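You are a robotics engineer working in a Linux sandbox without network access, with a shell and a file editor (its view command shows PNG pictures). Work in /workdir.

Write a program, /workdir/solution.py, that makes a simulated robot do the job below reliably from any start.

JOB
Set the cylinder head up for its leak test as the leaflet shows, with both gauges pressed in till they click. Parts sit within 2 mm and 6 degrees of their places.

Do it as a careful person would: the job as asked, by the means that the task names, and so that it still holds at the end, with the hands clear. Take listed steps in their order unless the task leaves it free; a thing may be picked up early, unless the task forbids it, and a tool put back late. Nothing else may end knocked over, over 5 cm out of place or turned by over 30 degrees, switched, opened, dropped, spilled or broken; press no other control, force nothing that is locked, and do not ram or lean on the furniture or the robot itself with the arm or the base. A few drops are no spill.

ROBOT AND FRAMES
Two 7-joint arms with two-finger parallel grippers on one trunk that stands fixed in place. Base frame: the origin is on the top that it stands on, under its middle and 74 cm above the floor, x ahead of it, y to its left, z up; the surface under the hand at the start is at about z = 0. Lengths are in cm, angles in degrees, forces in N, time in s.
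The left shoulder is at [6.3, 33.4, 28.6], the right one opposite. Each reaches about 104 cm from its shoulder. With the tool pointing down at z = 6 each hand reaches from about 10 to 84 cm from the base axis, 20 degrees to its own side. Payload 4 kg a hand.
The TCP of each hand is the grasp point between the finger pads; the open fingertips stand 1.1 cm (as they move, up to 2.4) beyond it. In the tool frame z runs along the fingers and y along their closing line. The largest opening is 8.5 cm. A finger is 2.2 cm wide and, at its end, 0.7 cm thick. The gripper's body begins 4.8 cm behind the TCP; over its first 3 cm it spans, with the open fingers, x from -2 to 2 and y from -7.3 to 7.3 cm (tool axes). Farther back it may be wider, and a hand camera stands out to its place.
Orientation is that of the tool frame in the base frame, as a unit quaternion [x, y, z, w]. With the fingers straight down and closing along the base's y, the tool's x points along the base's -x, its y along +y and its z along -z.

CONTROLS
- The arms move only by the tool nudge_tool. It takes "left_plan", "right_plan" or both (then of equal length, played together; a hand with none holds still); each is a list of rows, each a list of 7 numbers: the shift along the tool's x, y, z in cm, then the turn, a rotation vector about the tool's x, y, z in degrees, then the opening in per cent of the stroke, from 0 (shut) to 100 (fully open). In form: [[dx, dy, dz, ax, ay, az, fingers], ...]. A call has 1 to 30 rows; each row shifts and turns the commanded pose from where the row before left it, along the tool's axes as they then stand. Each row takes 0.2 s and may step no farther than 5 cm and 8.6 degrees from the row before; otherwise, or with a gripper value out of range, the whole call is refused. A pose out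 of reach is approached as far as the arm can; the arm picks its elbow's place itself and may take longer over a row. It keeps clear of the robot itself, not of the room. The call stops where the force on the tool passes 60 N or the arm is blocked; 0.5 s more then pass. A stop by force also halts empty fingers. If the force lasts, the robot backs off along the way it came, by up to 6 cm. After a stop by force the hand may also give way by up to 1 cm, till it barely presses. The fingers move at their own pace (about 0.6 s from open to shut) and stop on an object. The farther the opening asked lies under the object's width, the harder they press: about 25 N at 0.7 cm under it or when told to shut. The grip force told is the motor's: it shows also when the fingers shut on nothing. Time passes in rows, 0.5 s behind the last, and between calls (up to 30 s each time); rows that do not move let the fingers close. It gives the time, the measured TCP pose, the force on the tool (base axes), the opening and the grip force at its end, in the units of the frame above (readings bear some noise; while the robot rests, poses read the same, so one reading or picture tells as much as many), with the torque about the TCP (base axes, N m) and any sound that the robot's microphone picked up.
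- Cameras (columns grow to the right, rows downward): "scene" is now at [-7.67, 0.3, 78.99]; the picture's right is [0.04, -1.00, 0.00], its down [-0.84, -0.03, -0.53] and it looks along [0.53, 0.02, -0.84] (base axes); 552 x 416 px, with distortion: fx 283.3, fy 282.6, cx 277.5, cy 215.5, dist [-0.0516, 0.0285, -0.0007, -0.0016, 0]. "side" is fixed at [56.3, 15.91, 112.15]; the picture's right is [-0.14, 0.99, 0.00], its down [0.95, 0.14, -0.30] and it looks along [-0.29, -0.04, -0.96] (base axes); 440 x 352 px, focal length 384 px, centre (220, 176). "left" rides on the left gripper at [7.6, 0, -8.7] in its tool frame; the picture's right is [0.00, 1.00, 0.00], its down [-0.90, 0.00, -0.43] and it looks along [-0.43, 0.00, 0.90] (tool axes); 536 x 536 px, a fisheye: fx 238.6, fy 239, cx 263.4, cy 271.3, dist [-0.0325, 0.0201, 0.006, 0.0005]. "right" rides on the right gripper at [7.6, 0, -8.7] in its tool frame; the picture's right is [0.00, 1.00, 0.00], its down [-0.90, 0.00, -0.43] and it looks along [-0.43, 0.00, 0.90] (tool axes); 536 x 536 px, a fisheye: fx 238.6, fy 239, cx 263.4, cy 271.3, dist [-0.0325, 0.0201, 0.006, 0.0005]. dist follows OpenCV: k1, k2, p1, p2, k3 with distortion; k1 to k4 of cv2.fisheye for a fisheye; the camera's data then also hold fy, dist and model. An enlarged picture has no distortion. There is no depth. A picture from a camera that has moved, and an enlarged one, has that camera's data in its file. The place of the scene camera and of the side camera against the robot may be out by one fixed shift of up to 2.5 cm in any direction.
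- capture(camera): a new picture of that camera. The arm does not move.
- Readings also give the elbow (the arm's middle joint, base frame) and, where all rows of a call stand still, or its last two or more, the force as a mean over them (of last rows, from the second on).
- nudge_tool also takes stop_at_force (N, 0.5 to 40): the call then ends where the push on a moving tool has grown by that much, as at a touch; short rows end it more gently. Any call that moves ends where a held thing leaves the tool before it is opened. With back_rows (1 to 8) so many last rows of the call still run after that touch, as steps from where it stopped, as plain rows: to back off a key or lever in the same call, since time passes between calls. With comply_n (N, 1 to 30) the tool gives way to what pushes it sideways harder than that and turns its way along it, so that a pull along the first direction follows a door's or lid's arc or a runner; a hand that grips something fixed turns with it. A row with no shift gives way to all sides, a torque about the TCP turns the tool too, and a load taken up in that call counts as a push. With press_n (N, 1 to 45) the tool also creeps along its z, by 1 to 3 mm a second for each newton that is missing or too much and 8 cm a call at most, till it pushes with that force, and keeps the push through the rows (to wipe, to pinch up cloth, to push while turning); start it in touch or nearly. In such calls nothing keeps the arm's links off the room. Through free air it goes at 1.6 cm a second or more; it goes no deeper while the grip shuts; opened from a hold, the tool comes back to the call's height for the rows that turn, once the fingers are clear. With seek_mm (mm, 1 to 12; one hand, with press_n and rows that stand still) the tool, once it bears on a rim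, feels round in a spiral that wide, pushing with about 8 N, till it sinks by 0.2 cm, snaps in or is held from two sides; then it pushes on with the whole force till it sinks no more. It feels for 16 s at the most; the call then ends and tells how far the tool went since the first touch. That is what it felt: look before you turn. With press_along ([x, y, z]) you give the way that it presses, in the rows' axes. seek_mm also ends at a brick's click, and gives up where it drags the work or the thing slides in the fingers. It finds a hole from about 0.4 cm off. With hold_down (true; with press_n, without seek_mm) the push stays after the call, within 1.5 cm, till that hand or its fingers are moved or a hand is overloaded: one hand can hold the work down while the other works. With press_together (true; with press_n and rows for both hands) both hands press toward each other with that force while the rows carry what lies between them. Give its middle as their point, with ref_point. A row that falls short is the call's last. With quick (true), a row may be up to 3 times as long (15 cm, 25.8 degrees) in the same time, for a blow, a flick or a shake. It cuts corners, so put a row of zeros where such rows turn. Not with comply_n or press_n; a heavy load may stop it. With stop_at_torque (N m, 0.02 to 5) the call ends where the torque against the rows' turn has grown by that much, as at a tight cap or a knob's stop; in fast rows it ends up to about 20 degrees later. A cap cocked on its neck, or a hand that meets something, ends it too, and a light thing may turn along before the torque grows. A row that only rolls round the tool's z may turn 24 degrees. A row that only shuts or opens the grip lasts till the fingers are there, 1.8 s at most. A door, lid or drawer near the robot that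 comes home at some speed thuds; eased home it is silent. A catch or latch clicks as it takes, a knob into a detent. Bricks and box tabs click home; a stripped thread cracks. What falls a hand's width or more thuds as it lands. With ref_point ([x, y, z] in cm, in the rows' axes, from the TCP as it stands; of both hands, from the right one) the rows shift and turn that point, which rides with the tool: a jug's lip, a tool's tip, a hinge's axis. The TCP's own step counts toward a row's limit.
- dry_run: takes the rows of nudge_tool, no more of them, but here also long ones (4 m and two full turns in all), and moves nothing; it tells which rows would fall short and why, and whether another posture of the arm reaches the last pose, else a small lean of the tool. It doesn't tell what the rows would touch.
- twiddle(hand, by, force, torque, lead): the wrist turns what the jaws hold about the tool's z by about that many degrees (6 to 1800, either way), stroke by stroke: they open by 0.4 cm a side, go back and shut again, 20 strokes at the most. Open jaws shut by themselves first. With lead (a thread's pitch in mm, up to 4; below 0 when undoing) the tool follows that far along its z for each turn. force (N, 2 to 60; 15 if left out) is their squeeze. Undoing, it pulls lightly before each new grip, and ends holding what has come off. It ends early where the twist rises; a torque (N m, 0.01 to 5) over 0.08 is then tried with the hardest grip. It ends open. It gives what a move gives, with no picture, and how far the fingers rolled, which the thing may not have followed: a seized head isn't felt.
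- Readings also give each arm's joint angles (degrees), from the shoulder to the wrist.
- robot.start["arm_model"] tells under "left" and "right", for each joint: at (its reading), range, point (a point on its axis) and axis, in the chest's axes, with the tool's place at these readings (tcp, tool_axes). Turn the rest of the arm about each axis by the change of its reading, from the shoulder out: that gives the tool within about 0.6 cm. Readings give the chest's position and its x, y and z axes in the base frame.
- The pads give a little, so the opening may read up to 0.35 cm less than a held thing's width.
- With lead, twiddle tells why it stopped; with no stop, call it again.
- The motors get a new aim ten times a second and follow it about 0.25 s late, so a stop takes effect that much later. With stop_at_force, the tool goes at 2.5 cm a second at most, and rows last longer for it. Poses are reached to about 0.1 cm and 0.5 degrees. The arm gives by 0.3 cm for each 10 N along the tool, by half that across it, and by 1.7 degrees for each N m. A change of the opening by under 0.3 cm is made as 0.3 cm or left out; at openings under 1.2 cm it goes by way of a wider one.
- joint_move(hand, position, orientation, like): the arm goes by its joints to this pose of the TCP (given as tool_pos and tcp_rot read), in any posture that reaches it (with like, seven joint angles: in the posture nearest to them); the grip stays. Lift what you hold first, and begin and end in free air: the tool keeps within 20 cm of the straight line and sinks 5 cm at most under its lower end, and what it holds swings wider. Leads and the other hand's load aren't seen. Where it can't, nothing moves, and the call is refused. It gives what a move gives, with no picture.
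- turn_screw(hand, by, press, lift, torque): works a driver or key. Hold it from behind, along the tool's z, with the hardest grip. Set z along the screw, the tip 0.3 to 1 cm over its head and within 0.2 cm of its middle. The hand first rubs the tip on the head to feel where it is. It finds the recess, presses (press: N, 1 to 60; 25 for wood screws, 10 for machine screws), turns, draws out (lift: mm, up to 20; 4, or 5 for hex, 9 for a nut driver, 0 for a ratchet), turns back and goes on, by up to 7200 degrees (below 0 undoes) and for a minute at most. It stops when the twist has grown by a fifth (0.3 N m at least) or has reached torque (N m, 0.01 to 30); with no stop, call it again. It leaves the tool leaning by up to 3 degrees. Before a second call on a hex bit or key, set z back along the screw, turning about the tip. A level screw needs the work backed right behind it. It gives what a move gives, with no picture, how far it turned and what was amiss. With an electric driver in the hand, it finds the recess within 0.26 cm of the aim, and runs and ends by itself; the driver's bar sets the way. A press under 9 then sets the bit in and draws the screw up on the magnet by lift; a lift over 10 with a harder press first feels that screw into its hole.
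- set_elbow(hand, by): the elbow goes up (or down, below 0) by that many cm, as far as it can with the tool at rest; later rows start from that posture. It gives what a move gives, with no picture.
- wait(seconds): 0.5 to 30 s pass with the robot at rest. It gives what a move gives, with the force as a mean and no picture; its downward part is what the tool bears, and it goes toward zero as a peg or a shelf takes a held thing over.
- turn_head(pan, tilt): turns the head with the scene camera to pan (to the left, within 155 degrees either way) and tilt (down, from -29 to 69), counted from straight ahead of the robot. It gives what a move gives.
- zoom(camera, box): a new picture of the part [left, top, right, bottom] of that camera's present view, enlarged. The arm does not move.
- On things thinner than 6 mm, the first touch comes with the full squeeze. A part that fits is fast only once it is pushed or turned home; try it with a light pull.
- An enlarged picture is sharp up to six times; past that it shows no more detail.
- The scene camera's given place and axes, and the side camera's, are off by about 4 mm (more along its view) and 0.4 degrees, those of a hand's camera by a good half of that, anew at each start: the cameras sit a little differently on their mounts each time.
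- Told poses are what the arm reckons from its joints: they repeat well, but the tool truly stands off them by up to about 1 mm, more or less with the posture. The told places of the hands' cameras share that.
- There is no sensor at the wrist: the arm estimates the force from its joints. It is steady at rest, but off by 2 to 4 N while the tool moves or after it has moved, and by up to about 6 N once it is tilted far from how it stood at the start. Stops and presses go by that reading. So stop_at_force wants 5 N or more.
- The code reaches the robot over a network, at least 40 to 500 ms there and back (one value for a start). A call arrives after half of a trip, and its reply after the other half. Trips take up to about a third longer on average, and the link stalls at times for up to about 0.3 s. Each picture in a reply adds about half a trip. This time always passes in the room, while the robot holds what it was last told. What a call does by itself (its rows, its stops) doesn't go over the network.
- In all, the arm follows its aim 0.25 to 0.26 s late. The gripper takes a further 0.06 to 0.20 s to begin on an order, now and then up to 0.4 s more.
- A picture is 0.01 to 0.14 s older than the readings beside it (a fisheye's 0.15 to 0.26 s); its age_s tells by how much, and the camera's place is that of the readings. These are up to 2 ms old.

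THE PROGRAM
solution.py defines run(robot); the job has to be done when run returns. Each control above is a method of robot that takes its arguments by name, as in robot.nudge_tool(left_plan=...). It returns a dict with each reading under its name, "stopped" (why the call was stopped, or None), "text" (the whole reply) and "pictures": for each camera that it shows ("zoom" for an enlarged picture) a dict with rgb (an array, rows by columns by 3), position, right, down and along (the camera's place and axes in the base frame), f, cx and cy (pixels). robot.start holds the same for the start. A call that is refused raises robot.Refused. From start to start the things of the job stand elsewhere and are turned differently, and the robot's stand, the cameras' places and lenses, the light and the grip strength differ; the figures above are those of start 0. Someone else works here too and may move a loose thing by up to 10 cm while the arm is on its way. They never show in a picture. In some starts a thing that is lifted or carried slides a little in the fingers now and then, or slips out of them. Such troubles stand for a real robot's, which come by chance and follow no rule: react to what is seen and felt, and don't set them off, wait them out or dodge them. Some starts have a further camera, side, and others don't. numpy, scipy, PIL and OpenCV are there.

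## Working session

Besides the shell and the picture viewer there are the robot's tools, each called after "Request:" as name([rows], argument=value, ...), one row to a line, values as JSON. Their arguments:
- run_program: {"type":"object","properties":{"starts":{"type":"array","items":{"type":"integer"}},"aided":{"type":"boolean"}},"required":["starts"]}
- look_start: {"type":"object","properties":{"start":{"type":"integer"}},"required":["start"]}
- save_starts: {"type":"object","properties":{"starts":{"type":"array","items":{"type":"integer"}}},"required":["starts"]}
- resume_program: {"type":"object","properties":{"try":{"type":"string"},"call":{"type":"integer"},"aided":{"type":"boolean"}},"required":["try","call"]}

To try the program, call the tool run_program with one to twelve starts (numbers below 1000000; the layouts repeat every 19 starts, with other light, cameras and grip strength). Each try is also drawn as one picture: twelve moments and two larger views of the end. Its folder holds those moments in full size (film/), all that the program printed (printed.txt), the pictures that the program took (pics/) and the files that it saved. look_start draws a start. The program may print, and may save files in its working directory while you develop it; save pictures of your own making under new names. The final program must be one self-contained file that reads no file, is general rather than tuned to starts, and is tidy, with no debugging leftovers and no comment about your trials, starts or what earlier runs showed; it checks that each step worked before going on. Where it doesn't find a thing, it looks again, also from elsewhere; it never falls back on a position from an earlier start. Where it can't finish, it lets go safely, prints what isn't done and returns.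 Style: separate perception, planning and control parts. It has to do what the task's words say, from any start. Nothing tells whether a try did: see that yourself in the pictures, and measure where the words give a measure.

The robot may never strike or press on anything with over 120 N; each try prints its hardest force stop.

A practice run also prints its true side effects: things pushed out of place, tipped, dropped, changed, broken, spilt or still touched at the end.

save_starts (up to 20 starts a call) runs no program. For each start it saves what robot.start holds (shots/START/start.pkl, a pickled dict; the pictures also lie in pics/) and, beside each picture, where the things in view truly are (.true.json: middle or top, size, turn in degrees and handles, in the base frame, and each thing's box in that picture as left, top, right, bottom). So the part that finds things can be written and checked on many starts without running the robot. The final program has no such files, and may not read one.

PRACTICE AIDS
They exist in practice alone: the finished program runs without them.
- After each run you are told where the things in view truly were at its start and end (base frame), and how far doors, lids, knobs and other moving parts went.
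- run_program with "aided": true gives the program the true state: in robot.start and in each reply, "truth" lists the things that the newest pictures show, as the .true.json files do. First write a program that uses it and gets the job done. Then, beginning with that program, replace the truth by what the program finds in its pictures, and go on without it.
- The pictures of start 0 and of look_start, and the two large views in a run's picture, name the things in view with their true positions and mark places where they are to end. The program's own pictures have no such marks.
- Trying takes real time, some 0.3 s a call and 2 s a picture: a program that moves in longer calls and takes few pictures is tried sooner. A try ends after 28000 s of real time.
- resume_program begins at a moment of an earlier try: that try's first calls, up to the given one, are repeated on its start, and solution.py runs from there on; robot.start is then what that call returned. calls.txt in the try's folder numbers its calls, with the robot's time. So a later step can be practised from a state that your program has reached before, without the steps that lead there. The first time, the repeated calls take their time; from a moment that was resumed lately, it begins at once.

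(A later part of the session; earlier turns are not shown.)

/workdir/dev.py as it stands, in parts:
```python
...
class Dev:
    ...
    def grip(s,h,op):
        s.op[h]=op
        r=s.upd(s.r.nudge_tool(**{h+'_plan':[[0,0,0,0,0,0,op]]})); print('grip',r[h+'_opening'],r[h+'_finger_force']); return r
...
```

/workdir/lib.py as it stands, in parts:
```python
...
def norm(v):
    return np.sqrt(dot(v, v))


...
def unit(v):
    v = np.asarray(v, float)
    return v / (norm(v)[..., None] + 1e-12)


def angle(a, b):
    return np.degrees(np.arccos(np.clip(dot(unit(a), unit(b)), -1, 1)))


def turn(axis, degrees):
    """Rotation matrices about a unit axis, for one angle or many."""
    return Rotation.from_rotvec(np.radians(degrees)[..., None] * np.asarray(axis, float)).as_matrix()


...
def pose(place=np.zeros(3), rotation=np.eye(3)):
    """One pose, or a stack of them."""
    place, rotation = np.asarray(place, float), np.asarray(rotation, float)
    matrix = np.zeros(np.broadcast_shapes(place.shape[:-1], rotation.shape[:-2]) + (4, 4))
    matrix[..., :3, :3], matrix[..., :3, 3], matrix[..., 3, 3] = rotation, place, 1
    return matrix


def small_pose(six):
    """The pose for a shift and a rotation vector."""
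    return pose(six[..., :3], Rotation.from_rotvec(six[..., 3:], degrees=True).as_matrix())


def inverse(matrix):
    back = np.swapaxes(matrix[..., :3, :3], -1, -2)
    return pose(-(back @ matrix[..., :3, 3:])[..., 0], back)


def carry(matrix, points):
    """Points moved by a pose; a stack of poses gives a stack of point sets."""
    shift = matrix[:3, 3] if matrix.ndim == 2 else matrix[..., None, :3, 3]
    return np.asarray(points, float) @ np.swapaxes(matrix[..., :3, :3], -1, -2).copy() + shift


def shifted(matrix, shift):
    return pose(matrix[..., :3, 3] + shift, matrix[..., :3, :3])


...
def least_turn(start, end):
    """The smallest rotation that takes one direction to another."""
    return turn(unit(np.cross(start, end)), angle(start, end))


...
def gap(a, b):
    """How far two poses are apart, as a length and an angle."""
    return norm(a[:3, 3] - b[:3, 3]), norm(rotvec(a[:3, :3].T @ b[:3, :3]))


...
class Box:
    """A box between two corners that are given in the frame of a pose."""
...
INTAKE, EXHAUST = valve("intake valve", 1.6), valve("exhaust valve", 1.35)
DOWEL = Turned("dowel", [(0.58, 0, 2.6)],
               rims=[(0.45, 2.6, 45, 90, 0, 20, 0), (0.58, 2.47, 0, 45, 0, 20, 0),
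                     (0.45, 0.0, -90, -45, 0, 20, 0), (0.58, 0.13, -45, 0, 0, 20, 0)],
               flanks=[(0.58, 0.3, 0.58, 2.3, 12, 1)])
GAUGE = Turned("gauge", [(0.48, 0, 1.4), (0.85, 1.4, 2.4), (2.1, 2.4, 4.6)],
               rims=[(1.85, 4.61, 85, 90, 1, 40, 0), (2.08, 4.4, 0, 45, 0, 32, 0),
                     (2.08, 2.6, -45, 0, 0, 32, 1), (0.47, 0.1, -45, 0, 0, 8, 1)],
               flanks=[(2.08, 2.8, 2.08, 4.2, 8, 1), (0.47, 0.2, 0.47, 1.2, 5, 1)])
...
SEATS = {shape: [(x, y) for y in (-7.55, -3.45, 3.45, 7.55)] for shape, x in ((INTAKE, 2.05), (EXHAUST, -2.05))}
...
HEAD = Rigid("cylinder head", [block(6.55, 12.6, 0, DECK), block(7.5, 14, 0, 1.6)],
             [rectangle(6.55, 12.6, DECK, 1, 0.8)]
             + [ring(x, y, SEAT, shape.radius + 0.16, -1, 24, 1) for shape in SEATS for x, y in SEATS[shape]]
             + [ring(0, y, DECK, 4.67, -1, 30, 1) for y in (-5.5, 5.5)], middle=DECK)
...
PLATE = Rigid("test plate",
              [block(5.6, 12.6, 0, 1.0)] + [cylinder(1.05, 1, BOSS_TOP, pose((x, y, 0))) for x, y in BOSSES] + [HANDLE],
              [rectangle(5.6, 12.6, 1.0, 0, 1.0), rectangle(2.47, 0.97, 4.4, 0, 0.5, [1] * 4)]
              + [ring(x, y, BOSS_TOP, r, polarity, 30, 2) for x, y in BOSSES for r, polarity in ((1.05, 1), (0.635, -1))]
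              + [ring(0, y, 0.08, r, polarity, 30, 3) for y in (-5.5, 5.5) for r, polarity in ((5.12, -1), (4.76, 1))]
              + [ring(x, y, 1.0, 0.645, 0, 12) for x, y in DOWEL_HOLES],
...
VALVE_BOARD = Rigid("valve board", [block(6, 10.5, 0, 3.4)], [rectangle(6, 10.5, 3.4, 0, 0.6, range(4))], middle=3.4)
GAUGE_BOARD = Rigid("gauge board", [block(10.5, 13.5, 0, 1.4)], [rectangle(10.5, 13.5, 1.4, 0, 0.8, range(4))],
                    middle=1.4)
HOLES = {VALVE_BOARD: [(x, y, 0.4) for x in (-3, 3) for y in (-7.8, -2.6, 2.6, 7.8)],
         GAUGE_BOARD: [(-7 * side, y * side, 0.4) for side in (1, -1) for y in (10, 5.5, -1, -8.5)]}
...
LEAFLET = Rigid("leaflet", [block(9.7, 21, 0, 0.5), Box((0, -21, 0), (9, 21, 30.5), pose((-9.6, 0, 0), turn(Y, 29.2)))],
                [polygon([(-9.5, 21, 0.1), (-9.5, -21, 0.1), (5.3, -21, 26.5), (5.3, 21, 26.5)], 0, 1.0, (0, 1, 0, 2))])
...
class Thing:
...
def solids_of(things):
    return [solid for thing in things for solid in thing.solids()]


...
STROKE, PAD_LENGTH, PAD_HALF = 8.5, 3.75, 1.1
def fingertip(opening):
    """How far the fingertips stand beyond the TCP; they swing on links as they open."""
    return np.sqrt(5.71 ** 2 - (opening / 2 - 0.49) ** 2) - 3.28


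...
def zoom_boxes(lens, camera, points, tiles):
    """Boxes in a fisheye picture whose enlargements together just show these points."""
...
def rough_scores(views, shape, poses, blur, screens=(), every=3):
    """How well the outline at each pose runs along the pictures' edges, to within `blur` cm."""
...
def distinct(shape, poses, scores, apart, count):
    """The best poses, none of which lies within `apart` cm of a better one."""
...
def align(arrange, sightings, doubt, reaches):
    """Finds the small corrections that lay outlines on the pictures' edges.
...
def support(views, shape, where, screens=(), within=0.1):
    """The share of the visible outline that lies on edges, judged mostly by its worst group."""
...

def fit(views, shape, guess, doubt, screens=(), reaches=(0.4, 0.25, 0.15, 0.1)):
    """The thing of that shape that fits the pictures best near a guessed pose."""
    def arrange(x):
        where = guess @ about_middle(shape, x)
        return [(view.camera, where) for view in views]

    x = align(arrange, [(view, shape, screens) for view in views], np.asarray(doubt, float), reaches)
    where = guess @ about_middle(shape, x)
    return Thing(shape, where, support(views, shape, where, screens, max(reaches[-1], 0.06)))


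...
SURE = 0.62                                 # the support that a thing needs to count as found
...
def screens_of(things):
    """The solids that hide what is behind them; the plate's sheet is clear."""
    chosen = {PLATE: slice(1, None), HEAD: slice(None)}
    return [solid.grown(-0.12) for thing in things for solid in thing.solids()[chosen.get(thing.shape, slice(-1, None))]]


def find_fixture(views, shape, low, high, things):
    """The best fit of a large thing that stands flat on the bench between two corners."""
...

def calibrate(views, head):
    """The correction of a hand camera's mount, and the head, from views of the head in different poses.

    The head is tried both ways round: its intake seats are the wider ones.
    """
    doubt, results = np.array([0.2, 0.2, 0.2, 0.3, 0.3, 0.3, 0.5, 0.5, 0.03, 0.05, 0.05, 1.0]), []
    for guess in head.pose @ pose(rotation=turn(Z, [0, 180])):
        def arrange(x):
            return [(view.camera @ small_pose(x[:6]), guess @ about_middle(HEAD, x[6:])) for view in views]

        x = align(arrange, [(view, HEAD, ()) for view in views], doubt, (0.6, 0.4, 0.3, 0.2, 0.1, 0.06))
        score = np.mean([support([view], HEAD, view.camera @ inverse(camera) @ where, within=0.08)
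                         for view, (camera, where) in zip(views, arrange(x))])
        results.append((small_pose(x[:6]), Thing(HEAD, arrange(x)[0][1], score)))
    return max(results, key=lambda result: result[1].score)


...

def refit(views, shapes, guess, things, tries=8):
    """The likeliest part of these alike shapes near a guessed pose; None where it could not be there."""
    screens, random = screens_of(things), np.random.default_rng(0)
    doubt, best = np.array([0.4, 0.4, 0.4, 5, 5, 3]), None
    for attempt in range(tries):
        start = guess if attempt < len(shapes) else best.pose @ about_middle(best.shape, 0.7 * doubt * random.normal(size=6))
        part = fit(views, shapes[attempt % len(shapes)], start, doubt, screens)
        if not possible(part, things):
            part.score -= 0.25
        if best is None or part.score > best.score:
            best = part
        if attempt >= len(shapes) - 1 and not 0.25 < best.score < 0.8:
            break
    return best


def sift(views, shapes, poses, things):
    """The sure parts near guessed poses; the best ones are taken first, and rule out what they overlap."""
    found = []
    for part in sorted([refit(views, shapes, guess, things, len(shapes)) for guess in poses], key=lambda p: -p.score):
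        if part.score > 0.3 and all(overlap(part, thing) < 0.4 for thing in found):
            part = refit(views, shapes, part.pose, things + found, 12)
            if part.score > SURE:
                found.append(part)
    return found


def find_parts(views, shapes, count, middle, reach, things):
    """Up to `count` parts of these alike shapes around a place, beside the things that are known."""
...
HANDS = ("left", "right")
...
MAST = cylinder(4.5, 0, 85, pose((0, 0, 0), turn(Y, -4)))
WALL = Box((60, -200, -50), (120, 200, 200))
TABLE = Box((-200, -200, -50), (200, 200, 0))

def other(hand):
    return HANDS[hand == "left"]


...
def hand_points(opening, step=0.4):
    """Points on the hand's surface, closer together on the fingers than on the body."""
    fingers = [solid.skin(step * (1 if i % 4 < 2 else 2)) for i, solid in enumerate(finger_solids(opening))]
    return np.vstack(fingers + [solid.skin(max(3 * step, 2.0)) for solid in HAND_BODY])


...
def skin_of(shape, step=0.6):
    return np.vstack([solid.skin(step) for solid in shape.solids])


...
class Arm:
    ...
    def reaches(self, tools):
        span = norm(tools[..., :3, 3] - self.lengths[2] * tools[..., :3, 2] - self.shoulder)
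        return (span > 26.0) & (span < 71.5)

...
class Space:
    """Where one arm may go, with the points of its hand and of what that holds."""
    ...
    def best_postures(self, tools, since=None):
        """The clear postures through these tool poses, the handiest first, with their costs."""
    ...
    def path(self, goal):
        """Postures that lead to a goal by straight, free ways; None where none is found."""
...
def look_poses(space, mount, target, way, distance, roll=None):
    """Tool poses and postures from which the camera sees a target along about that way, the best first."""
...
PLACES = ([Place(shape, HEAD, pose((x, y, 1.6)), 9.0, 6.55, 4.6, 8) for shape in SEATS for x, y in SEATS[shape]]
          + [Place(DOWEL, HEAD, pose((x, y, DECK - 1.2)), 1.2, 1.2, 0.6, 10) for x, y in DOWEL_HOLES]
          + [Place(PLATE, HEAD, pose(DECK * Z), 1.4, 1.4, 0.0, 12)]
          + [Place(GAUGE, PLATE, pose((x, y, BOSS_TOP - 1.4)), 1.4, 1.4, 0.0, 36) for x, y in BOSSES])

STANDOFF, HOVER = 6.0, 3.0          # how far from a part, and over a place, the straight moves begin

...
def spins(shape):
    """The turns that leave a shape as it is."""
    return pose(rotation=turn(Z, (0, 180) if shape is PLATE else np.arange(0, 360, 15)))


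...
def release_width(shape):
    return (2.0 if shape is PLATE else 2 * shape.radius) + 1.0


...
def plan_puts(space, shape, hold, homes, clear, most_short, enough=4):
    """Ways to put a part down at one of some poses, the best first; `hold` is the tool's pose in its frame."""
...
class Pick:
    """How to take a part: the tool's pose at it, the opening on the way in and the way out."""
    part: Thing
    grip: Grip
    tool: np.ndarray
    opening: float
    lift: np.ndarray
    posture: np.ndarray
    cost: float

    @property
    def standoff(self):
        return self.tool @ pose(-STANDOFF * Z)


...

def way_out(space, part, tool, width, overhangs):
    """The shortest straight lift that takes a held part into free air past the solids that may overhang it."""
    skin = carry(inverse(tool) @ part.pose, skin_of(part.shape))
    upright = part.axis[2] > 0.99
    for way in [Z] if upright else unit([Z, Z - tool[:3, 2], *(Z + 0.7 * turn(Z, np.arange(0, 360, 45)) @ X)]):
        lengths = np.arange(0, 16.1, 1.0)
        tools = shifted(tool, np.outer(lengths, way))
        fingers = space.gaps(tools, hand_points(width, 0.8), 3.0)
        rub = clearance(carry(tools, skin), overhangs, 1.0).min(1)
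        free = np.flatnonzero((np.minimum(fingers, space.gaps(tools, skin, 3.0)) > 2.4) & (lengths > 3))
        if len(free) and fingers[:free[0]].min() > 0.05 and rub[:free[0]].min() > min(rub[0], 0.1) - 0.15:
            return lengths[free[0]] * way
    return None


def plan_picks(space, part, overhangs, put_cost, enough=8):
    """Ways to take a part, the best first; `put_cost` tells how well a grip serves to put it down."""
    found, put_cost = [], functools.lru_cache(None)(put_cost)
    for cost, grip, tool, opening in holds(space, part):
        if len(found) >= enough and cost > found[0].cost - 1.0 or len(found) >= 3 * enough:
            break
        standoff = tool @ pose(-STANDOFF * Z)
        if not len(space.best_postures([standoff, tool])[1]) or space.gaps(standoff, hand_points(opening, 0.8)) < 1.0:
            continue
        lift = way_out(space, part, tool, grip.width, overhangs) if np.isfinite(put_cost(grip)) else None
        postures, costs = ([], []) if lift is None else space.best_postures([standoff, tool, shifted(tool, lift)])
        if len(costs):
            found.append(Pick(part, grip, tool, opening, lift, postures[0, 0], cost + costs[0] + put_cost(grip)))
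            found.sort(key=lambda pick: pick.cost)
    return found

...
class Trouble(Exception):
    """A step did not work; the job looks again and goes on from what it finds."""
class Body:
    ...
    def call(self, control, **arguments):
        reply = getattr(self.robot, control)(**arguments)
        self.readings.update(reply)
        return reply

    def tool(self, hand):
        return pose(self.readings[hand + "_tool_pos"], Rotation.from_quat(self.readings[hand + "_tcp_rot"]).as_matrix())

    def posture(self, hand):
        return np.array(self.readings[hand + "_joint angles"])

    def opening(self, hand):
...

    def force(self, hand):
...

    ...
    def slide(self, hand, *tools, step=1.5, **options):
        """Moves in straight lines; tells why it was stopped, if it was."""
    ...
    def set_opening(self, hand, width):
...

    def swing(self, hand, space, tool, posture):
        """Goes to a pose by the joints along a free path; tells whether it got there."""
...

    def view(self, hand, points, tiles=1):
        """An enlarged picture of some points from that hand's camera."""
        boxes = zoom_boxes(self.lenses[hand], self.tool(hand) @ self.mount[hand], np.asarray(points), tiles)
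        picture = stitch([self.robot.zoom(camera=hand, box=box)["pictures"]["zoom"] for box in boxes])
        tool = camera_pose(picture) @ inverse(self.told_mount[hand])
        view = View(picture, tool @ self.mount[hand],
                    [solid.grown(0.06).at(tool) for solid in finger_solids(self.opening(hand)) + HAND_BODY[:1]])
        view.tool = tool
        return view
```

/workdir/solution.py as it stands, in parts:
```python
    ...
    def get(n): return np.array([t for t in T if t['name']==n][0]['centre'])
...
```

```bash
cd /workdir; export OMP_NUM_THREADS=1; python3 - <<'E'
s=open('src/30_vision.py').read()
a=s.index('def fit(views')
s=s[:a]+'''def fit(views, shape, guess, doubt, screens=(), reaches=(0.4, 0.25, 0.15, 0.1), about=None):
    """The thing of that shape that fits the pictures best near a guessed pose.

    The doubt is a shift and a turn in the frame `about`, or else at the shape's middle in its own axes.
    """
    about = guess @ pose(shape.middle) if about is None else about
    rest = inverse(about) @ guess

    def arrange(x):
        where = about @ small_pose(x) @ rest
        return [(view.camera, where) for view in views]

    x = align(arrange, [(view, shape, screens) for view in views], np.asarray(doubt, float), reaches)
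    where = arrange(x)[0][1]
    return Thing(shape, where, support(views, shape, where, screens, max(reaches[-1], 0.06)))
'''
open('src/30_vision.py','w').write(s)

s=open('src/40_finding.py').read()
s=s.replace('''def refit(views''','''def settled(part):
    """The part let down exactly onto the bench, where it all but lies or stands on it."""
    shape, axis = part.shape, part.axis
    if shape is PLATE:
        return part
    rise = (shape.radius - 0.265) / 8.5 if shape in SEATS else 0.0
    lying = unit(axis * (1, 1, 0)) * np.sqrt(1 - rise ** 2) + rise * Z
    height = 0.265 + rise * shape.length / 2 if shape in SEATS else shape.radius
    for way, height, within in ((lying, height, 4), (np.sign(axis[2]) * Z, shape.length / 2, 2 + 12 / shape.length ** 1.5)):
        if angle(axis, way) < within and abs(part.middle[2] - height) < 0.3:
            middle = part.middle * (1, 1, 0) + height * Z
            return Thing(shape, pose(middle, least_turn(axis, way) @ part.pose[:3, :3]) @ pose(-shape.middle), part.score)
    return part


def refit(views''')
s=s.replace("found.append(part)\n    return found","found.append(settled(part))\n    return found")
s+='''

def spot(view, part, things):
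    """A known part as one close view shows it; its height and lean are trusted more than its place."""
    return fit([view], part.shape, part.pose, (0.3, 0.3, 0.04, 0.7, 0.7, 3), screens_of(things), about=pose(part.middle))


def register(view, thing, screens):
    """A thing whose place is known well, as this one view has it."""
    return fit([view], thing.shape, thing.pose, (0.15, 0.15, 0.04, 0.1, 0.1, 0.3), screens, (0.25, 0.15, 0.1, 0.06))


def in_hand(view, shape, hold, width):
    """A held part as the hand's own camera shows it; it may have slid and turned between the pads."""
    pads = view.tool @ pose((fingertip(width) - 0.6) * Z)
    doubt, random, best = np.array([0.3, 0.1, 0.3, 2, 5, 2]), np.random.default_rng(0), None
    guesses = (view.tool @ inverse(hold))[None]
    for scatter in (0, 1, 2.5, 6):
        moves = small_pose(random.normal(size=(int(600 * scatter) + 1, 6)) * scatter * doubt * (1, 0.2, 1, 0.5, 1.5, 0.5))
        seeds = pads @ moves @ inverse(pads) @ guesses[0]
        seeds, _ = distinct(shape, seeds, rough_scores([view], shape, seeds, 0.12, view.fingers, 1), 0.3, 6)
        for seed in seeds:
            part = fit([view], shape, seed, doubt, (), (0.3, 0.2, 0.1, 0.06), about=pads)
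            if best is None or part.score > best.score + 0.02:
                best = part
        if best.score > 0.75:
            break
    return best
'''
open('src/40_finding.py','w').write(s)

s=open('src/60_grips.py').read()
s=s.replace('''    return pose(rotation=turn(Z, (0, 180) if shape is PLATE else np.arange(0, 360, 15)))
''','''    turns = pose(rotation=turn(Z, (0, 180) if shape is PLATE else np.arange(0, 360, 15)))
    return np.vstack([turns, turns @ pose(shape.length * Z, turn(X, 180))]) if shape is DOWEL else turns
''')
s=s.replace("STANDOFF, HOVER = 6.0, 3.0          # how far from a part, and over a place, the straight moves begin","HOVER = 3.0                 # how far over a place the straight moves begin")
s=s.replace('''    opening: float
    lift: np.ndarray
    posture: np.ndarray
    cost: float

    @property
    def standoff(self):
        return self.tool @ pose(-STANDOFF * Z)
''','''    opening: float
    standoff: np.ndarray
    lift: np.ndarray
    posture: np.ndarray
    cost: float
''')
s=s.replace('''def way_out(''','''def way_in(space, tool, opening):
    """The nearest pose in free air from which the hand can go straight on to a part."""
    for way in (-tool[:3, 2], Z):
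        tools = shifted(tool, np.outer(np.arange(0, 14.1, 1.0), way))
        gaps = space.gaps(tools, hand_points(opening, 0.8), 2.0)
        free = 6 + np.flatnonzero(gaps[6:] > 1.6)
        if len(free) and gaps[3:free[0]].min() > 0.1:
            return tools[free[0]]
    return None


def way_out(''')
s=s.replace('''        standoff = tool @ pose(-STANDOFF * Z)
        if not len(space.best_postures([standoff, tool])[1]) or space.gaps(standoff, hand_points(opening, 0.8)) < 1.0:
            continue
''','''        standoff = way_in(space, tool, opening) if len(space.best_postures([tool])[1]) else None
        if standoff is None:
            continue
''')
s=s.replace("Pick(part, grip, tool, opening, lift,","Pick(part, grip, tool, opening, standoff, lift,")
s=s.replace("for way in (-tool[:3, 2], Z):\n        tools = shifted(tool, np.outer(np.arange(0, 14.1, 1.0), way))","for way in (-tool[:3, 2],):\n        tools = shifted(tool, np.outer(np.arange(0, 14.1, 1.0), way))")
open('src/60_grips.py','w').write(s)

s=open('src/70_robot.py').read()
s=s.replace('''    def view(self, hand, points, tiles=1):
        """An enlarged picture of some points from that hand's camera."""
''','''    def rest(self, hand):
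        """Waits till the arm has stopped swaying."""
        for _ in range(5):
            before = self.tool(hand)
            self.call("wait", seconds=0.5)
            length, turned = gap(before, self.tool(hand))
            if length < 0.025 and turned < 0.08:
                break

    def view(self, hand, points, tiles=1):
        """An enlarged picture of some points from that hand's camera."""
        self.rest(hand)
''')
open('src/70_robot.py','w').write(s)
E
cat > src/80_job.py <<'E'


# =============================================================================
# Control: the job
# =============================================================================

KINDS = {(INTAKE, EXHAUST): 8, (PLATE,): 1, (GAUGE,): 2, (DOWEL,): 2}
SIDES = {"left": VALVE_BOARD, "right": GAUGE_BOARD}
SURVEY_WAYS = [(0, 0, -1), (0.4, 0.1, -1), (0, 0.45, -1), (-0.4, 0, -1), (0, -0.45, -1)]
TOUCH = 7                       # the force at which a move stops that should touch nothing


def circle(middle, radius):
    return middle + radius * turn(Z, np.arange(0, 360, 30)) @ X


class Scout:
    """Looks at the bench with the hands' cameras and keeps what is known of it."""

    def __init__(self, body):
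        self.body, self.things, self.fixed_parts = body, [], []
        self.wall = Box((60, -200, -50), (150, 200, 200))
        self.unseen = {"all": Box((20, -60, 0), (75, 70, 28))}       # kept clear till it has been looked at
        self.calibrated, self.parked = set(), set()

    def one(self, shape):
        return next(thing for thing in self.things if thing.shape is shape)

    def others(self, part):
        return [thing for thing in self.things if thing is not part]

    def loose(self):
        return [thing for thing in self.things
                if any(thing.shape in kind for kind in KINDS) and thing not in self.fixed_parts]

    def space(self, hand, without=None, load=np.zeros((0, 3))):
        body, far = self.body, other(hand)
        solids = ([TABLE, MAST, self.wall, *self.unseen.values()] + solids_of(self.others(without))
                  + body.arms[far].solids(body.posture(far), STROKE))
        points = np.vstack([hand_points(round(body.opening(hand), 1), 0.8), load])
        return Space(body.arms[hand], body.posture(hand), solids, points)

    def aim(self, hand, target, way, distance, roll=None):
        """Points a hand's camera at a target; tells whether it could."""
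        self.parked.discard(hand)
        poses = look_poses(self.space(hand), self.body.mount[hand], np.asarray(target, float), unit(way), distance, roll)
        return any(self.body.swing(hand, self.space(hand), tool, posture) for tool, posture in poses[:4])

    def park(self, hand):
        if hand not in self.parked and self.aim(hand, (30, 45 if hand == "left" else -45, 0), -Z, 46, 0):
            self.parked.add(hand)

    def look(self, hand, target, ways, distance, radius, tiles, rolls=None):
        """Views of a place along each of these ways that the hand can manage."""
        return [self.body.view(hand, circle(np.asarray(target, float), radius), tiles)
                for way, roll in zip(ways, rolls or [None] * len(ways)) if self.aim(hand, target, way, distance, roll)]

    def find_fixtures(self):
        """Finds the head, the boards and the leaflet from high above."""
        body, views = self.body, []
        for hand in HANDS:
            body.slide(hand, shifted(body.tool(hand), max(0.1, 38 - body.tool(hand)[2, 3]) * Z), step=3)
        regions = {HEAD: ((12, -20), (50, 30)), VALVE_BOARD: ((10, 10), (50, 60)), GAUGE_BOARD: ((10, -55), (50, 0)),
                   LEAFLET: ((40, -20), (78, 40))}
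        rounds = ([("right", (33, -28, 0)), ("left", (33, 30, 0)), ("left", (35, 5, 0))],
                  [("right", (28, -15, 0)), ("left", (28, 42, 0)), ("left", (42, 15, 0))])
        for targets in rounds:
            for hand, target in targets:
                if abs(target[1]) < 20:
                    self.park(other(hand))
                views += self.look(hand, target, [-Z], 48, 36, 2, [0])
            found = []
            for shape, (low, high) in regions.items():
                found.append(find_fixture(views, shape, low, high, found[:1]))
            if min(thing.score for thing in found) > 0.5:
                break
        if found[0].score < 0.4:
            raise Trouble("the cylinder head was not found")
        self.things = found
        x, y, _ = found[0].middle
        self.wall = Box((x + 39, -200, -50), (150, 200, 200))
        self.unseen = {"left": Box((8, y + 14, 0), (60, y + 55, 9.5)), "right": Box((8, y - 55, 0), (60, y - 14, 7))}

    def ready(self, hand):
        """Gives a hand the bench to itself, and on first use finds how its camera sits."""
        self.park(other(hand))
        if hand in self.calibrated:
            return
        head = self.one(HEAD)
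        views = self.look(hand, head.middle, [-Z, (0.35, 0, -1), -Z, (-0.2, 0, -1)], 23, 14, 1, [-60, 0, 60, 0])
        if len(views) < 3:
            raise Trouble(f"the {hand} camera cannot get a look at the head")
        fix, seen = calibrate(views, head, screens_of(self.fixed_parts))
        if seen.score < 0.4:
            raise Trouble("the head does not show clearly")
        self.body.mount[hand] = self.body.mount[hand] @ fix
        head.pose = seen.pose
        self.calibrated.add(hand)

    def missing(self, kind):
        return KINDS[kind] - sum(thing.shape in kind for thing in self.things)

    def survey(self, hand, middle, reach, kinds):
        """Looks at a place from five sides, and finds anew what stands there."""
        self.ready(hand)
        views = self.look(hand, middle, SURVEY_WAYS, 14 + 0.9 * reach, reach, 2 if reach > 14 else 1)
        if len(views) < 3:
            return
        for board in map(self.one, HOLES):
            if norm((board.middle - middle)[:2]) < reach - 8:
                rest = [thing for thing in self.others(board) if isinstance(thing.shape, Rigid)]
                seen = find_fixture(views, board.shape, board.middle - 11, board.middle + 11, rest)
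                board.pose = seen.pose if seen.score > 0.5 else board.pose
        for part in self.loose():
            if norm((part.middle - middle)[:2]) < reach - 2:
                seen = refit(views, (part.shape,), part.pose, self.others(part))
                part.pose = settled(seen).pose
                if seen.score < SURE - 0.1:
                    self.things.remove(part)
        for kind in kinds:
            if self.missing(kind):
                self.things += find_parts(views, kind, self.missing(kind), middle, reach, self.things)

    def survey_side(self, hand):
        kinds = [kind for kind in KINDS if (INTAKE in kind) == (hand == "left")]
        self.survey(hand, self.one(SIDES[hand]).middle * (1, 1, 0), 24, kinds)
        self.unseen.pop(hand, None)


class Worker:
    """Takes parts and puts them in their places."""

    def __init__(self, body, scout):
        self.body, self.scout = body, scout
        self.part = self.hold = None            # what a hand holds, and the tool's pose in its frame

    def load(self):
        return carry(inverse(self.hold), skin_of(self.part.shape))

    def holding(self, hand):
        return self.body.opening(hand) > 0.1

    def choose(self, hand, place):
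        scout = self.scout
        home = scout.one(place.base).pose @ place.home
        for part in sorted([part for part in scout.loose() if part.shape is place.shape], key=lambda p: -p.middle[2]):
            space = scout.space(hand, part)

            def put_cost(grip):
                puts = plan_puts(space, part.shape, grip.tool, home[None], place.clear, place.short)
                return puts[0].cost if puts else np.inf

            overhangs = solids_of(thing for thing in scout.others(part) if thing.shape not in HOLES)
            picks = plan_picks(space, part, overhangs, put_cost)
            if picks:
                return picks
        raise Trouble("no grip")

    def take(self, hand, picks):
        body, scout = self.body, self.scout
        for pick in picks[:4]:
            body.set_opening(hand, pick.opening)
            if body.swing(hand, scout.space(hand), pick.standoff, pick.posture):
                break
        else:
            raise Trouble("no way")
        part = pick.part
        seen = spot(body.view(hand, carry(part.pose, skin_of(part.shape)) , margin=1.5), part, scout.others(part))
        if seen.score < 0.5:
            raise Trouble("moved")
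        move = seen.pose @ inverse(part.pose)
        tool, part.pose = move @ pick.tool, seen.pose
        near = tool @ pose(-2.0 * Z)
        if body.slide(hand, move @ pick.standoff, near, stop_at_force=TOUCH):
            raise Trouble("touched")
        body.trim(hand, near)
        body.slide(hand, tool, step=0.3, stop_at_force=TOUCH)
        if gap(body.tool(hand), tool)[0] > 0.35:
            raise Trouble("touched")
        body.set_opening(hand, 0)
        if not -0.45 < body.opening(hand) - pick.grip.width < 0.25:
            raise Trouble("width")
        self.part, self.hold = part, pick.grip.tool
        scout.things.remove(part)
        if body.slide(hand, shifted(body.tool(hand), pick.lift), stop_at_force=15):
            raise Trouble("lift")
        self.measure(hand)

    def measure(self, hand, around=np.zeros((0, 3))):
        body = self.body
        view = body.view(hand, np.vstack([carry(body.tool(hand), self.load()), around]), margin=1.5)
        seen = in_hand(view, self.part.shape, self.hold, body.opening(hand))
        if seen.score < 0.45:
            raise Trouble("not in the hand")
        self.hold = inverse(seen.pose) @ view.tool
        return view, seen

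    def insert(self, hand, place):
        body, scout = self.body, self.scout
        base = scout.one(place.base)
        puts = plan_puts(scout.space(hand), place.shape, self.hold, (base.pose @ place.home)[None], place.clear, place.short)
        put = next((put for put in puts if body.swing(hand, scout.space(hand, None, self.load()), put.hover, put.posture)), None)
        if put is None:
            raise Trouble("no way to the place")
        home = inverse(base.pose) @ put.home
        for height in (place.clear + 0.8, place.entry + 0.4):
            view, seen = self.measure(hand, circle(carry(base.pose, home[:3, 3] + place.clear * Z), 4))
            here = register(view, base, screens_of([seen] + scout.fixed_parts[-8:] * (place.base is HEAD)) + seen.solids())
            goal = here.pose @ home @ self.hold
            body.slide(hand, shifted(goal, height * Z), stop_at_force=TOUCH)
        body.trim(hand, shifted(goal, height * Z), inverse(self.hold)[:3, 3])
        body.slide(hand, shifted(goal, (put.short - 0.15) * Z), step=0.3, stop_at_force=place.push)
        body.set_opening(hand, release_width(place.shape))
        part, self.part = self.part, None
        part.pose = base.pose @ home
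        scout.things.append(part)
        scout.fixed_parts.append(part)
        body.slide(hand, shifted(body.tool(hand), 7 * Z))
        view = body.view(hand, circle(part.middle, 6))


def run(robot):
    body = Body(robot)
    scout = Scout(body)
    worker = Worker(body, scout)
    scout.find_fixtures()
    for place in PLACES:
        hand = "left" if place.shape in SEATS else "right"
        if hand in scout.unseen:
            scout.survey_side(hand)
        try:
            worker.take(hand, worker.choose(hand, place))
            worker.insert(hand, place)
        except Trouble as trouble:
            print("trouble", trouble)
            body.set_opening(hand, body.opening(hand) + 1)
            body.slide(hand, shifted(body.tool(hand), 8 * Z))
    scout.park("right")
E
python3 - <<'E'
s=open('/workdir/src/70_robot.py').read()
s=s.replace('''    def view(self, hand, points, tiles=1):''','''    def trim(self, hand, tool, point=np.zeros(3)):
        """Brings a point that rides with the tool right to where it is at that pose."""
        for _ in range(3):
            self.rest(hand)
            error = carry(tool, point) - carry(self.tool(hand), point)
            if norm(error) < 0.035:
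                break
            self.slide(hand, shifted(self.tool(hand), error))

    def view(self, hand, points, tiles=1, margin=0.0):''')
s=s.replace("boxes = zoom_boxes(self.lenses[hand], self.tool(hand) @ self.mount[hand], np.asarray(points), tiles)","points = (points[:, None] + margin * np.vstack([np.eye(3), -np.eye(3)])).reshape(-1, 3)\n        boxes = zoom_boxes(self.lenses[hand], self.tool(hand) @ self.mount[hand], points, tiles)")
open('/workdir/src/70_robot.py','w').write(s)
s=open('/workdir/src/40_finding.py').read()
s=s.replace("def calibrate(views, head):","def calibrate(views, head, screens=()):").replace("[(view, HEAD, ()) for view in views]","[(view, HEAD, screens) for view in views]")
open('/workdir/src/40_finding.py','w').write(s)
s=open('/workdir/src/50_arms.py').read()
s=s.replace("WALL = Box((60, -200, -50), (120, 200, 200))\n","")
open('/workdir/src/50_arms.py','w').write(s)
E
cat > devhook.py <<'E'
"""Development hooks: logs calls and fits, saves overlays."""
import time, pickle, traceback, functools, cv2, numpy as np
def install(G):
    log=open('trace.txt','w'); S=dict(t=0,n=0,views=[]); t0=time.time()
    np.set_printoptions(precision=2,suppress=True,linewidth=200)
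    def say(*a): print('%6.1f'%S['t'],*a,file=log,flush=True)
    G['say']=say; G['S']=S
    Body=G['Body']; call=Body.call; gap=G['gap']; angle=G['angle']; Z=G['Z']
    def logged_call(self,control,**a):
        r=call(self,control,**a); S['t']=r.get('time',S['t']); S['body']=self
        h=a.get('hand') or ('left' if 'left_plan' in a else 'right' if 'right_plan' in a else None)
        if h:
            o={k:v for k,v in a.items() if k not in('hand','position','orientation','like','left_plan','right_plan')}
            extra=''
            if control=='joint_move': extra='dq %.0f'%np.abs(self.posture(h)-a['like']).max()
            else: extra='rows %d'%len(a.get(h+'_plan',()))
            known=('time','pictures','text','stopped','truth','chest position','chest axes','head pan, tilt')
            more={k:v for k,v in r.items() if k not in known and not k.startswith(('left_','right_'))}
            say('   ',control[:5],h[0],self.tool(h)[:3,3],'F',self.force(h),'op',self.opening(h),extra,o or '',r['stopped'] or '',more or '')
        return r
    Body.call=logged_call
    view=Body.view
    def logged_view(self,hand,*a,**k):
        v=view(self,hand,*a,**k); S['n']+=1; v.n=S['n']
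        pickle.dump(dict(pic=v.picture,camera=v.camera,tool=v.tool,opening=self.opening(hand),hand=hand),open('v%03d.pkl'%v.n,'wb'))
        say('  view',v.n,hand[0]); return v
    Body.view=logged_view
    def draw(v,t):
        im=getattr(v,'im',None)
        if im is None: im=v.im=v.picture['rgb'].copy()
        _,px,_,_,_,vis=G['trace'](v,t.shape,t.pose[None],list(v.fingers))
        for u in px[vis]: cv2.circle(im,tuple(np.round(u*16).astype(int)),14,(0,255,0) if isinstance(t.shape,G['Turned']) else (255,0,255),-1,cv2.LINE_AA,4)
        cv2.imwrite('o%03d.png'%v.n,im[...,::-1])
    def wrap(name,show):
        f=G.get(name)
        if f is None: return
        def g(*a,**k):
            t=time.time(); r=f(*a,**k)
            try: show(r,time.time()-t,*a,**k)
            except Exception: say(traceback.format_exc())
            return r
        G[name]=g
    def six(a,b):
        d=G['inverse'](a)@b; return d[:3,3],G['rotvec'](d[:3,:3]).round(1)
    def s_spot(r,dt,v,part,*a,**k): draw(v,r); say('  spot',r.shape.name,'%.2f'%r.score,r.middle,'d',r.middle-part.middle,'%.1f'%angle(r.axis,part.axis))
    def s_reg(r,dt,v,th,*a,**k): draw(v,r); say('  register',r.shape.name,'%.2f'%r.score,*six(th.pose,r.pose))
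    def s_hand(r,dt,v,shape,hold,*a,**k):
        draw(v,r); pickle.dump(dict(shape=shape.name,hold=hold),open('h%03d.pkl'%v.n,'wb'))
        say('  in_hand',shape.name,'%.2f'%r.score,'tip in tool',G['carry'](G['inverse'](v.tool),r.pose[:3,3]),'was',G['inverse'](hold)[:3,3],'turn %.1f'%angle(r.axis,(v.tool@G['inverse'](hold))[:3,2]),'t%.1f'%dt)
    def s_parts(r,dt,views,shapes,count,*a,**k): say('  found',count,['%s %.2f %s %.0f'%(p.shape.name[0],p.score,p.middle.round(1),angle(p.axis,Z)) for p in r],'t%.0f'%dt)
    def s_fix(r,dt,*a,**k): say('  fixture',r.shape.name,'%.2f'%r.score,r.middle,'t%.0f'%dt)
    def s_cal(r,dt,*a,**k): say('  calibrate',*six(np.eye(4),r[0]),'%.2f'%r[1].score,r[1].middle)
    def s_picks(r,dt,space,part,*a,**k):
        d=lambda p:'w%.1f pitch %.0f op %.1f cost %.1f z%s lift %s'%(p.grip.width,np.degrees(np.arctan2(-p.grip.tool[0,2],-p.grip.tool[2,2])),p.opening,p.cost,p.tool[:3,2],p.lift)
        say('  picks',part.shape.name,part.middle,len(r),d(r[0]) if r else '','t%.1f'%dt)
    for n,f in dict(spot=s_spot,register=s_reg,in_hand=s_hand,find_parts=s_parts,find_fixture=s_fix,calibrate=s_cal,plan_picks=s_picks).items(): wrap(n,f)
    G['draw']=draw
    def method(cls,name):
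        f=getattr(cls,name)
        def g(self,*a,**k):
            say(name.upper(),*[x if isinstance(x,(str,int,float)) else getattr(getattr(x,'shape',None),'name',x if isinstance(x,np.ndarray) and x.size<4 else '') for x in a],'| real %.0f'%(time.time()-t0))
            try: return f(self,*a,**k)
            except G['Trouble'] as e:
                if not getattr(e,'said',0): say('!! TROUBLE',e); e.said=1
                raise
        setattr(cls,name,g)
    for cls in('Scout','Worker','Job'):
        for name in('find_fixtures','survey','choose','take','insert','fill','confirm','press','set_aside','recover','search','put_down','shove'):
            if cls in G and hasattr(G[cls],name): method(G[cls],name)
E
cat > mkdev.sh <<'E'
#!/bin/bash
# solution.py = library + logging hooks (+ an optional experiment file)
cd /workdir; ./build.sh
{ cat lib.py; cat <<'X'

_run=run
def run(robot):
    import sys; sys.path.insert(0,'/workdir'); import devhook; devhook.install(globals())
    return globals().get('experiment',_run)(robot)
X
[ -n "$1" ] && cat $1; } > solution.py
E
chmod +x mkdev.sh; ./mkdev.sh
```

```text
(no output)
```

Request:
run_program(starts=[8,7], aided=true)

```text
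start 8: the program ran to its end; ended at 801 s after 599 calls; force stops 0; side effects: none; picture: runs/011_start8/film.png
truly, at the start (base frame, cm): intake valve middle [27.2, 37.9, 4.8], turned -94.0 degrees; intake valve middle [32.9, 32.3, 4.8], turned -94.0 degrees; intake valve middle [26.6, 27.5, 4.8], turned -94.0 degrees; intake valve middle [32.3, 21.9, 4.8], turned -94.0 degrees; exhaust valve middle [33.2, 37.5, 4.8], turned -94.0 degrees; exhaust valve middle [26.9, 32.7, 4.8], turned -94.0 degrees; exhaust valve middle [32.6, 27.1, 4.8], turned -94.0 degrees; exhaust valve middle [26.3, 22.3, 4.8], turned -94.0 degrees; deck dowel middle [23.3, -22.1, 1.7], turned -89.0 degrees; deck dowel middle [23.3, -26.6, 1.7], turned -89.0 degrees; test plate middle [38.9, -33.7, 3.7], turned -60.0 degrees; vacuum gauge middle [23.4, -33.1, 2.7], turned -89.0 degrees; vacuum gauge middle [20.9, -46.3, 2.3], turned -19.0 degrees; leak test leaflet middle [56.4, 4.3, 13.3], turned -89.0 degrees; test head middle [27.5, 0.0, 5.3], turned -90.0 degrees; valve board middle [29.8, 29.9, 1.7], turned -94.0 degrees
truly, at the end (base frame, cm): intake valve middle [29.6, -3.5, 6.0], turned -165.0 degrees; intake valve middle [29.5, -7.6, 6.0], turned -148.0 degrees; intake valve middle [29.6, 3.4, 6.0], turned -126.0 degrees; intake valve middle [29.6, 7.6, 6.0], turned -117.0 degrees; exhaust valve middle [25.4, -7.5, 6.0], turned 172.0 degrees; exhaust valve middle [25.5, -3.5, 6.0], turned -132.0 degrees; exhaust valve middle [25.5, 3.5, 6.0], turned -145.0 degrees; exhaust valve middle [25.5, 7.5, 6.0], turned -121.0 degrees; deck dowel middle [31.5, -11.4, 10.9], turned -105.0 degrees; deck dowel middle [23.3, -26.6, 1.7], turned -89.0 degrees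; test plate middle [27.5, 0.0, 12.9], turned 90.0 degrees; vacuum gauge middle [27.5, -6.2, 14.2], turned -99.0 degrees; vacuum gauge middle [27.5, 6.2, 14.2], turned 12.0 degrees; gauge board middle [30.4, -32.0, 0.7], turned -89.0 degrees; valve board middle [29.8, 29.9, 1.7], turned -93.0 degrees
trouble no grip

start 7: the program crashed; ended at 919 s after 530 calls; force stops 0; side effects: none; picture: runs/011_start7/film.png
truly, at the start (base frame, cm): intake valve middle [30.0, 38.3, 3.4], turned -123.0 degrees; intake valve middle [34.6, 29.2, 4.8], turned -96.0 degrees; intake valve middle [28.1, 24.6, 4.8], turned -96.0 degrees; intake valve middle [33.5, 18.8, 4.8], turned -96.0 degrees; exhaust valve middle [34.3, 40.5, 0.8], turned 37.0 degrees; exhaust valve middle [28.6, 29.8, 4.8], turned -96.0 degrees; exhaust valve middle [34.0, 24.0, 4.8], turned -96.0 degrees; exhaust valve middle [27.6, 19.4, 4.8], turned -96.0 degrees; deck dowel middle [23.0, -19.7, 1.7], turned -90.0 degrees; deck dowel middle [22.9, -24.2, 1.7], turned -90.0 degrees; test plate middle [42.2, -32.9, 3.4], turned 85.0 degrees; vacuum gauge middle [22.9, -30.7, 2.7], turned -90.0 degrees; vacuum gauge middle [23.2, -44.6, 2.3], turned -14.0 degrees; leak test leaflet middle [55.6, 5.5, 13.3], turned -88.0 degrees; valve board middle [31.3, 26.9, 1.7], turned -96.0 degrees; test head middle [27.5, 0.0, 5.3], turned -90.0 degrees
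truly, at the end (base frame, cm): intake valve middle [33.2, 9.6, 10.9], turned 120.0 degrees; intake valve middle [34.6, 29.2, 4.8], turned -96.0 degrees; intake valve middle [42.6, -7.1, 1.0], turned -115.0 degrees; intake valve middle [29.6, -3.5, 6.0], turned -118.0 degrees; exhaust valve middle [33.0, 15.4, 1.0], turned 93.0 degrees; exhaust valve middle [25.5, -7.5, 6.0], turned -162.0 degrees; exhaust valve middle [25.5, 3.4, 6.0], turned -135.0 degrees; exhaust valve middle [25.4, -3.4, 6.0], turned -134.0 degrees; deck dowel middle [31.5, -11.4, 10.9], turned -96.0 degrees; deck dowel middle [23.5, 11.4, 10.9], turned 66.0 degrees; test plate middle [42.1, -32.9, 3.4], turned 85.0 degrees; vacuum gauge middle [22.9, -30.7, 2.7], turned -90.0 degrees; vacuum gauge middle [23.2, -44.6, 2.3], turned -14.0 degrees; gauge board middle [29.9, -29.7, 0.7], turned -90.0 degrees; test head middle [27.5, 0.0, 5.3], turned -90.0 degrees; valve board middle [31.3, 26.9, 1.7], turned -96.0 degrees
trouble touched
trouble no way to the place
Traceback (most recent call last):
  File "solution.py", line 1630, in run
    return globals().get('experiment',_run)(robot)
           ~~~~~~~~~~~~~~~~~~~~~~~~~~~~~~~~^^^^^^^
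  File "solution.py", line 1619, in run
    worker.take(hand, worker.choose(hand, place))
                      ~~~~~~~~~~~~~^^^^^^^^^^^^^
  File "/workdir/devhook.py", line 62, in g
    try: return f(self,*a,**k)
                ~^^^^^^^^^^^^^
  File "solution.py", line 1532, in choose
    home = scout.one(place.base).pose @ place.home
           ~~~~~~~~~^^^^^^^^^^^^
  File "solution.py", line 1414, in one
    return next(thing for thing in self.things if thing.shape is shape)
StopIteration
```

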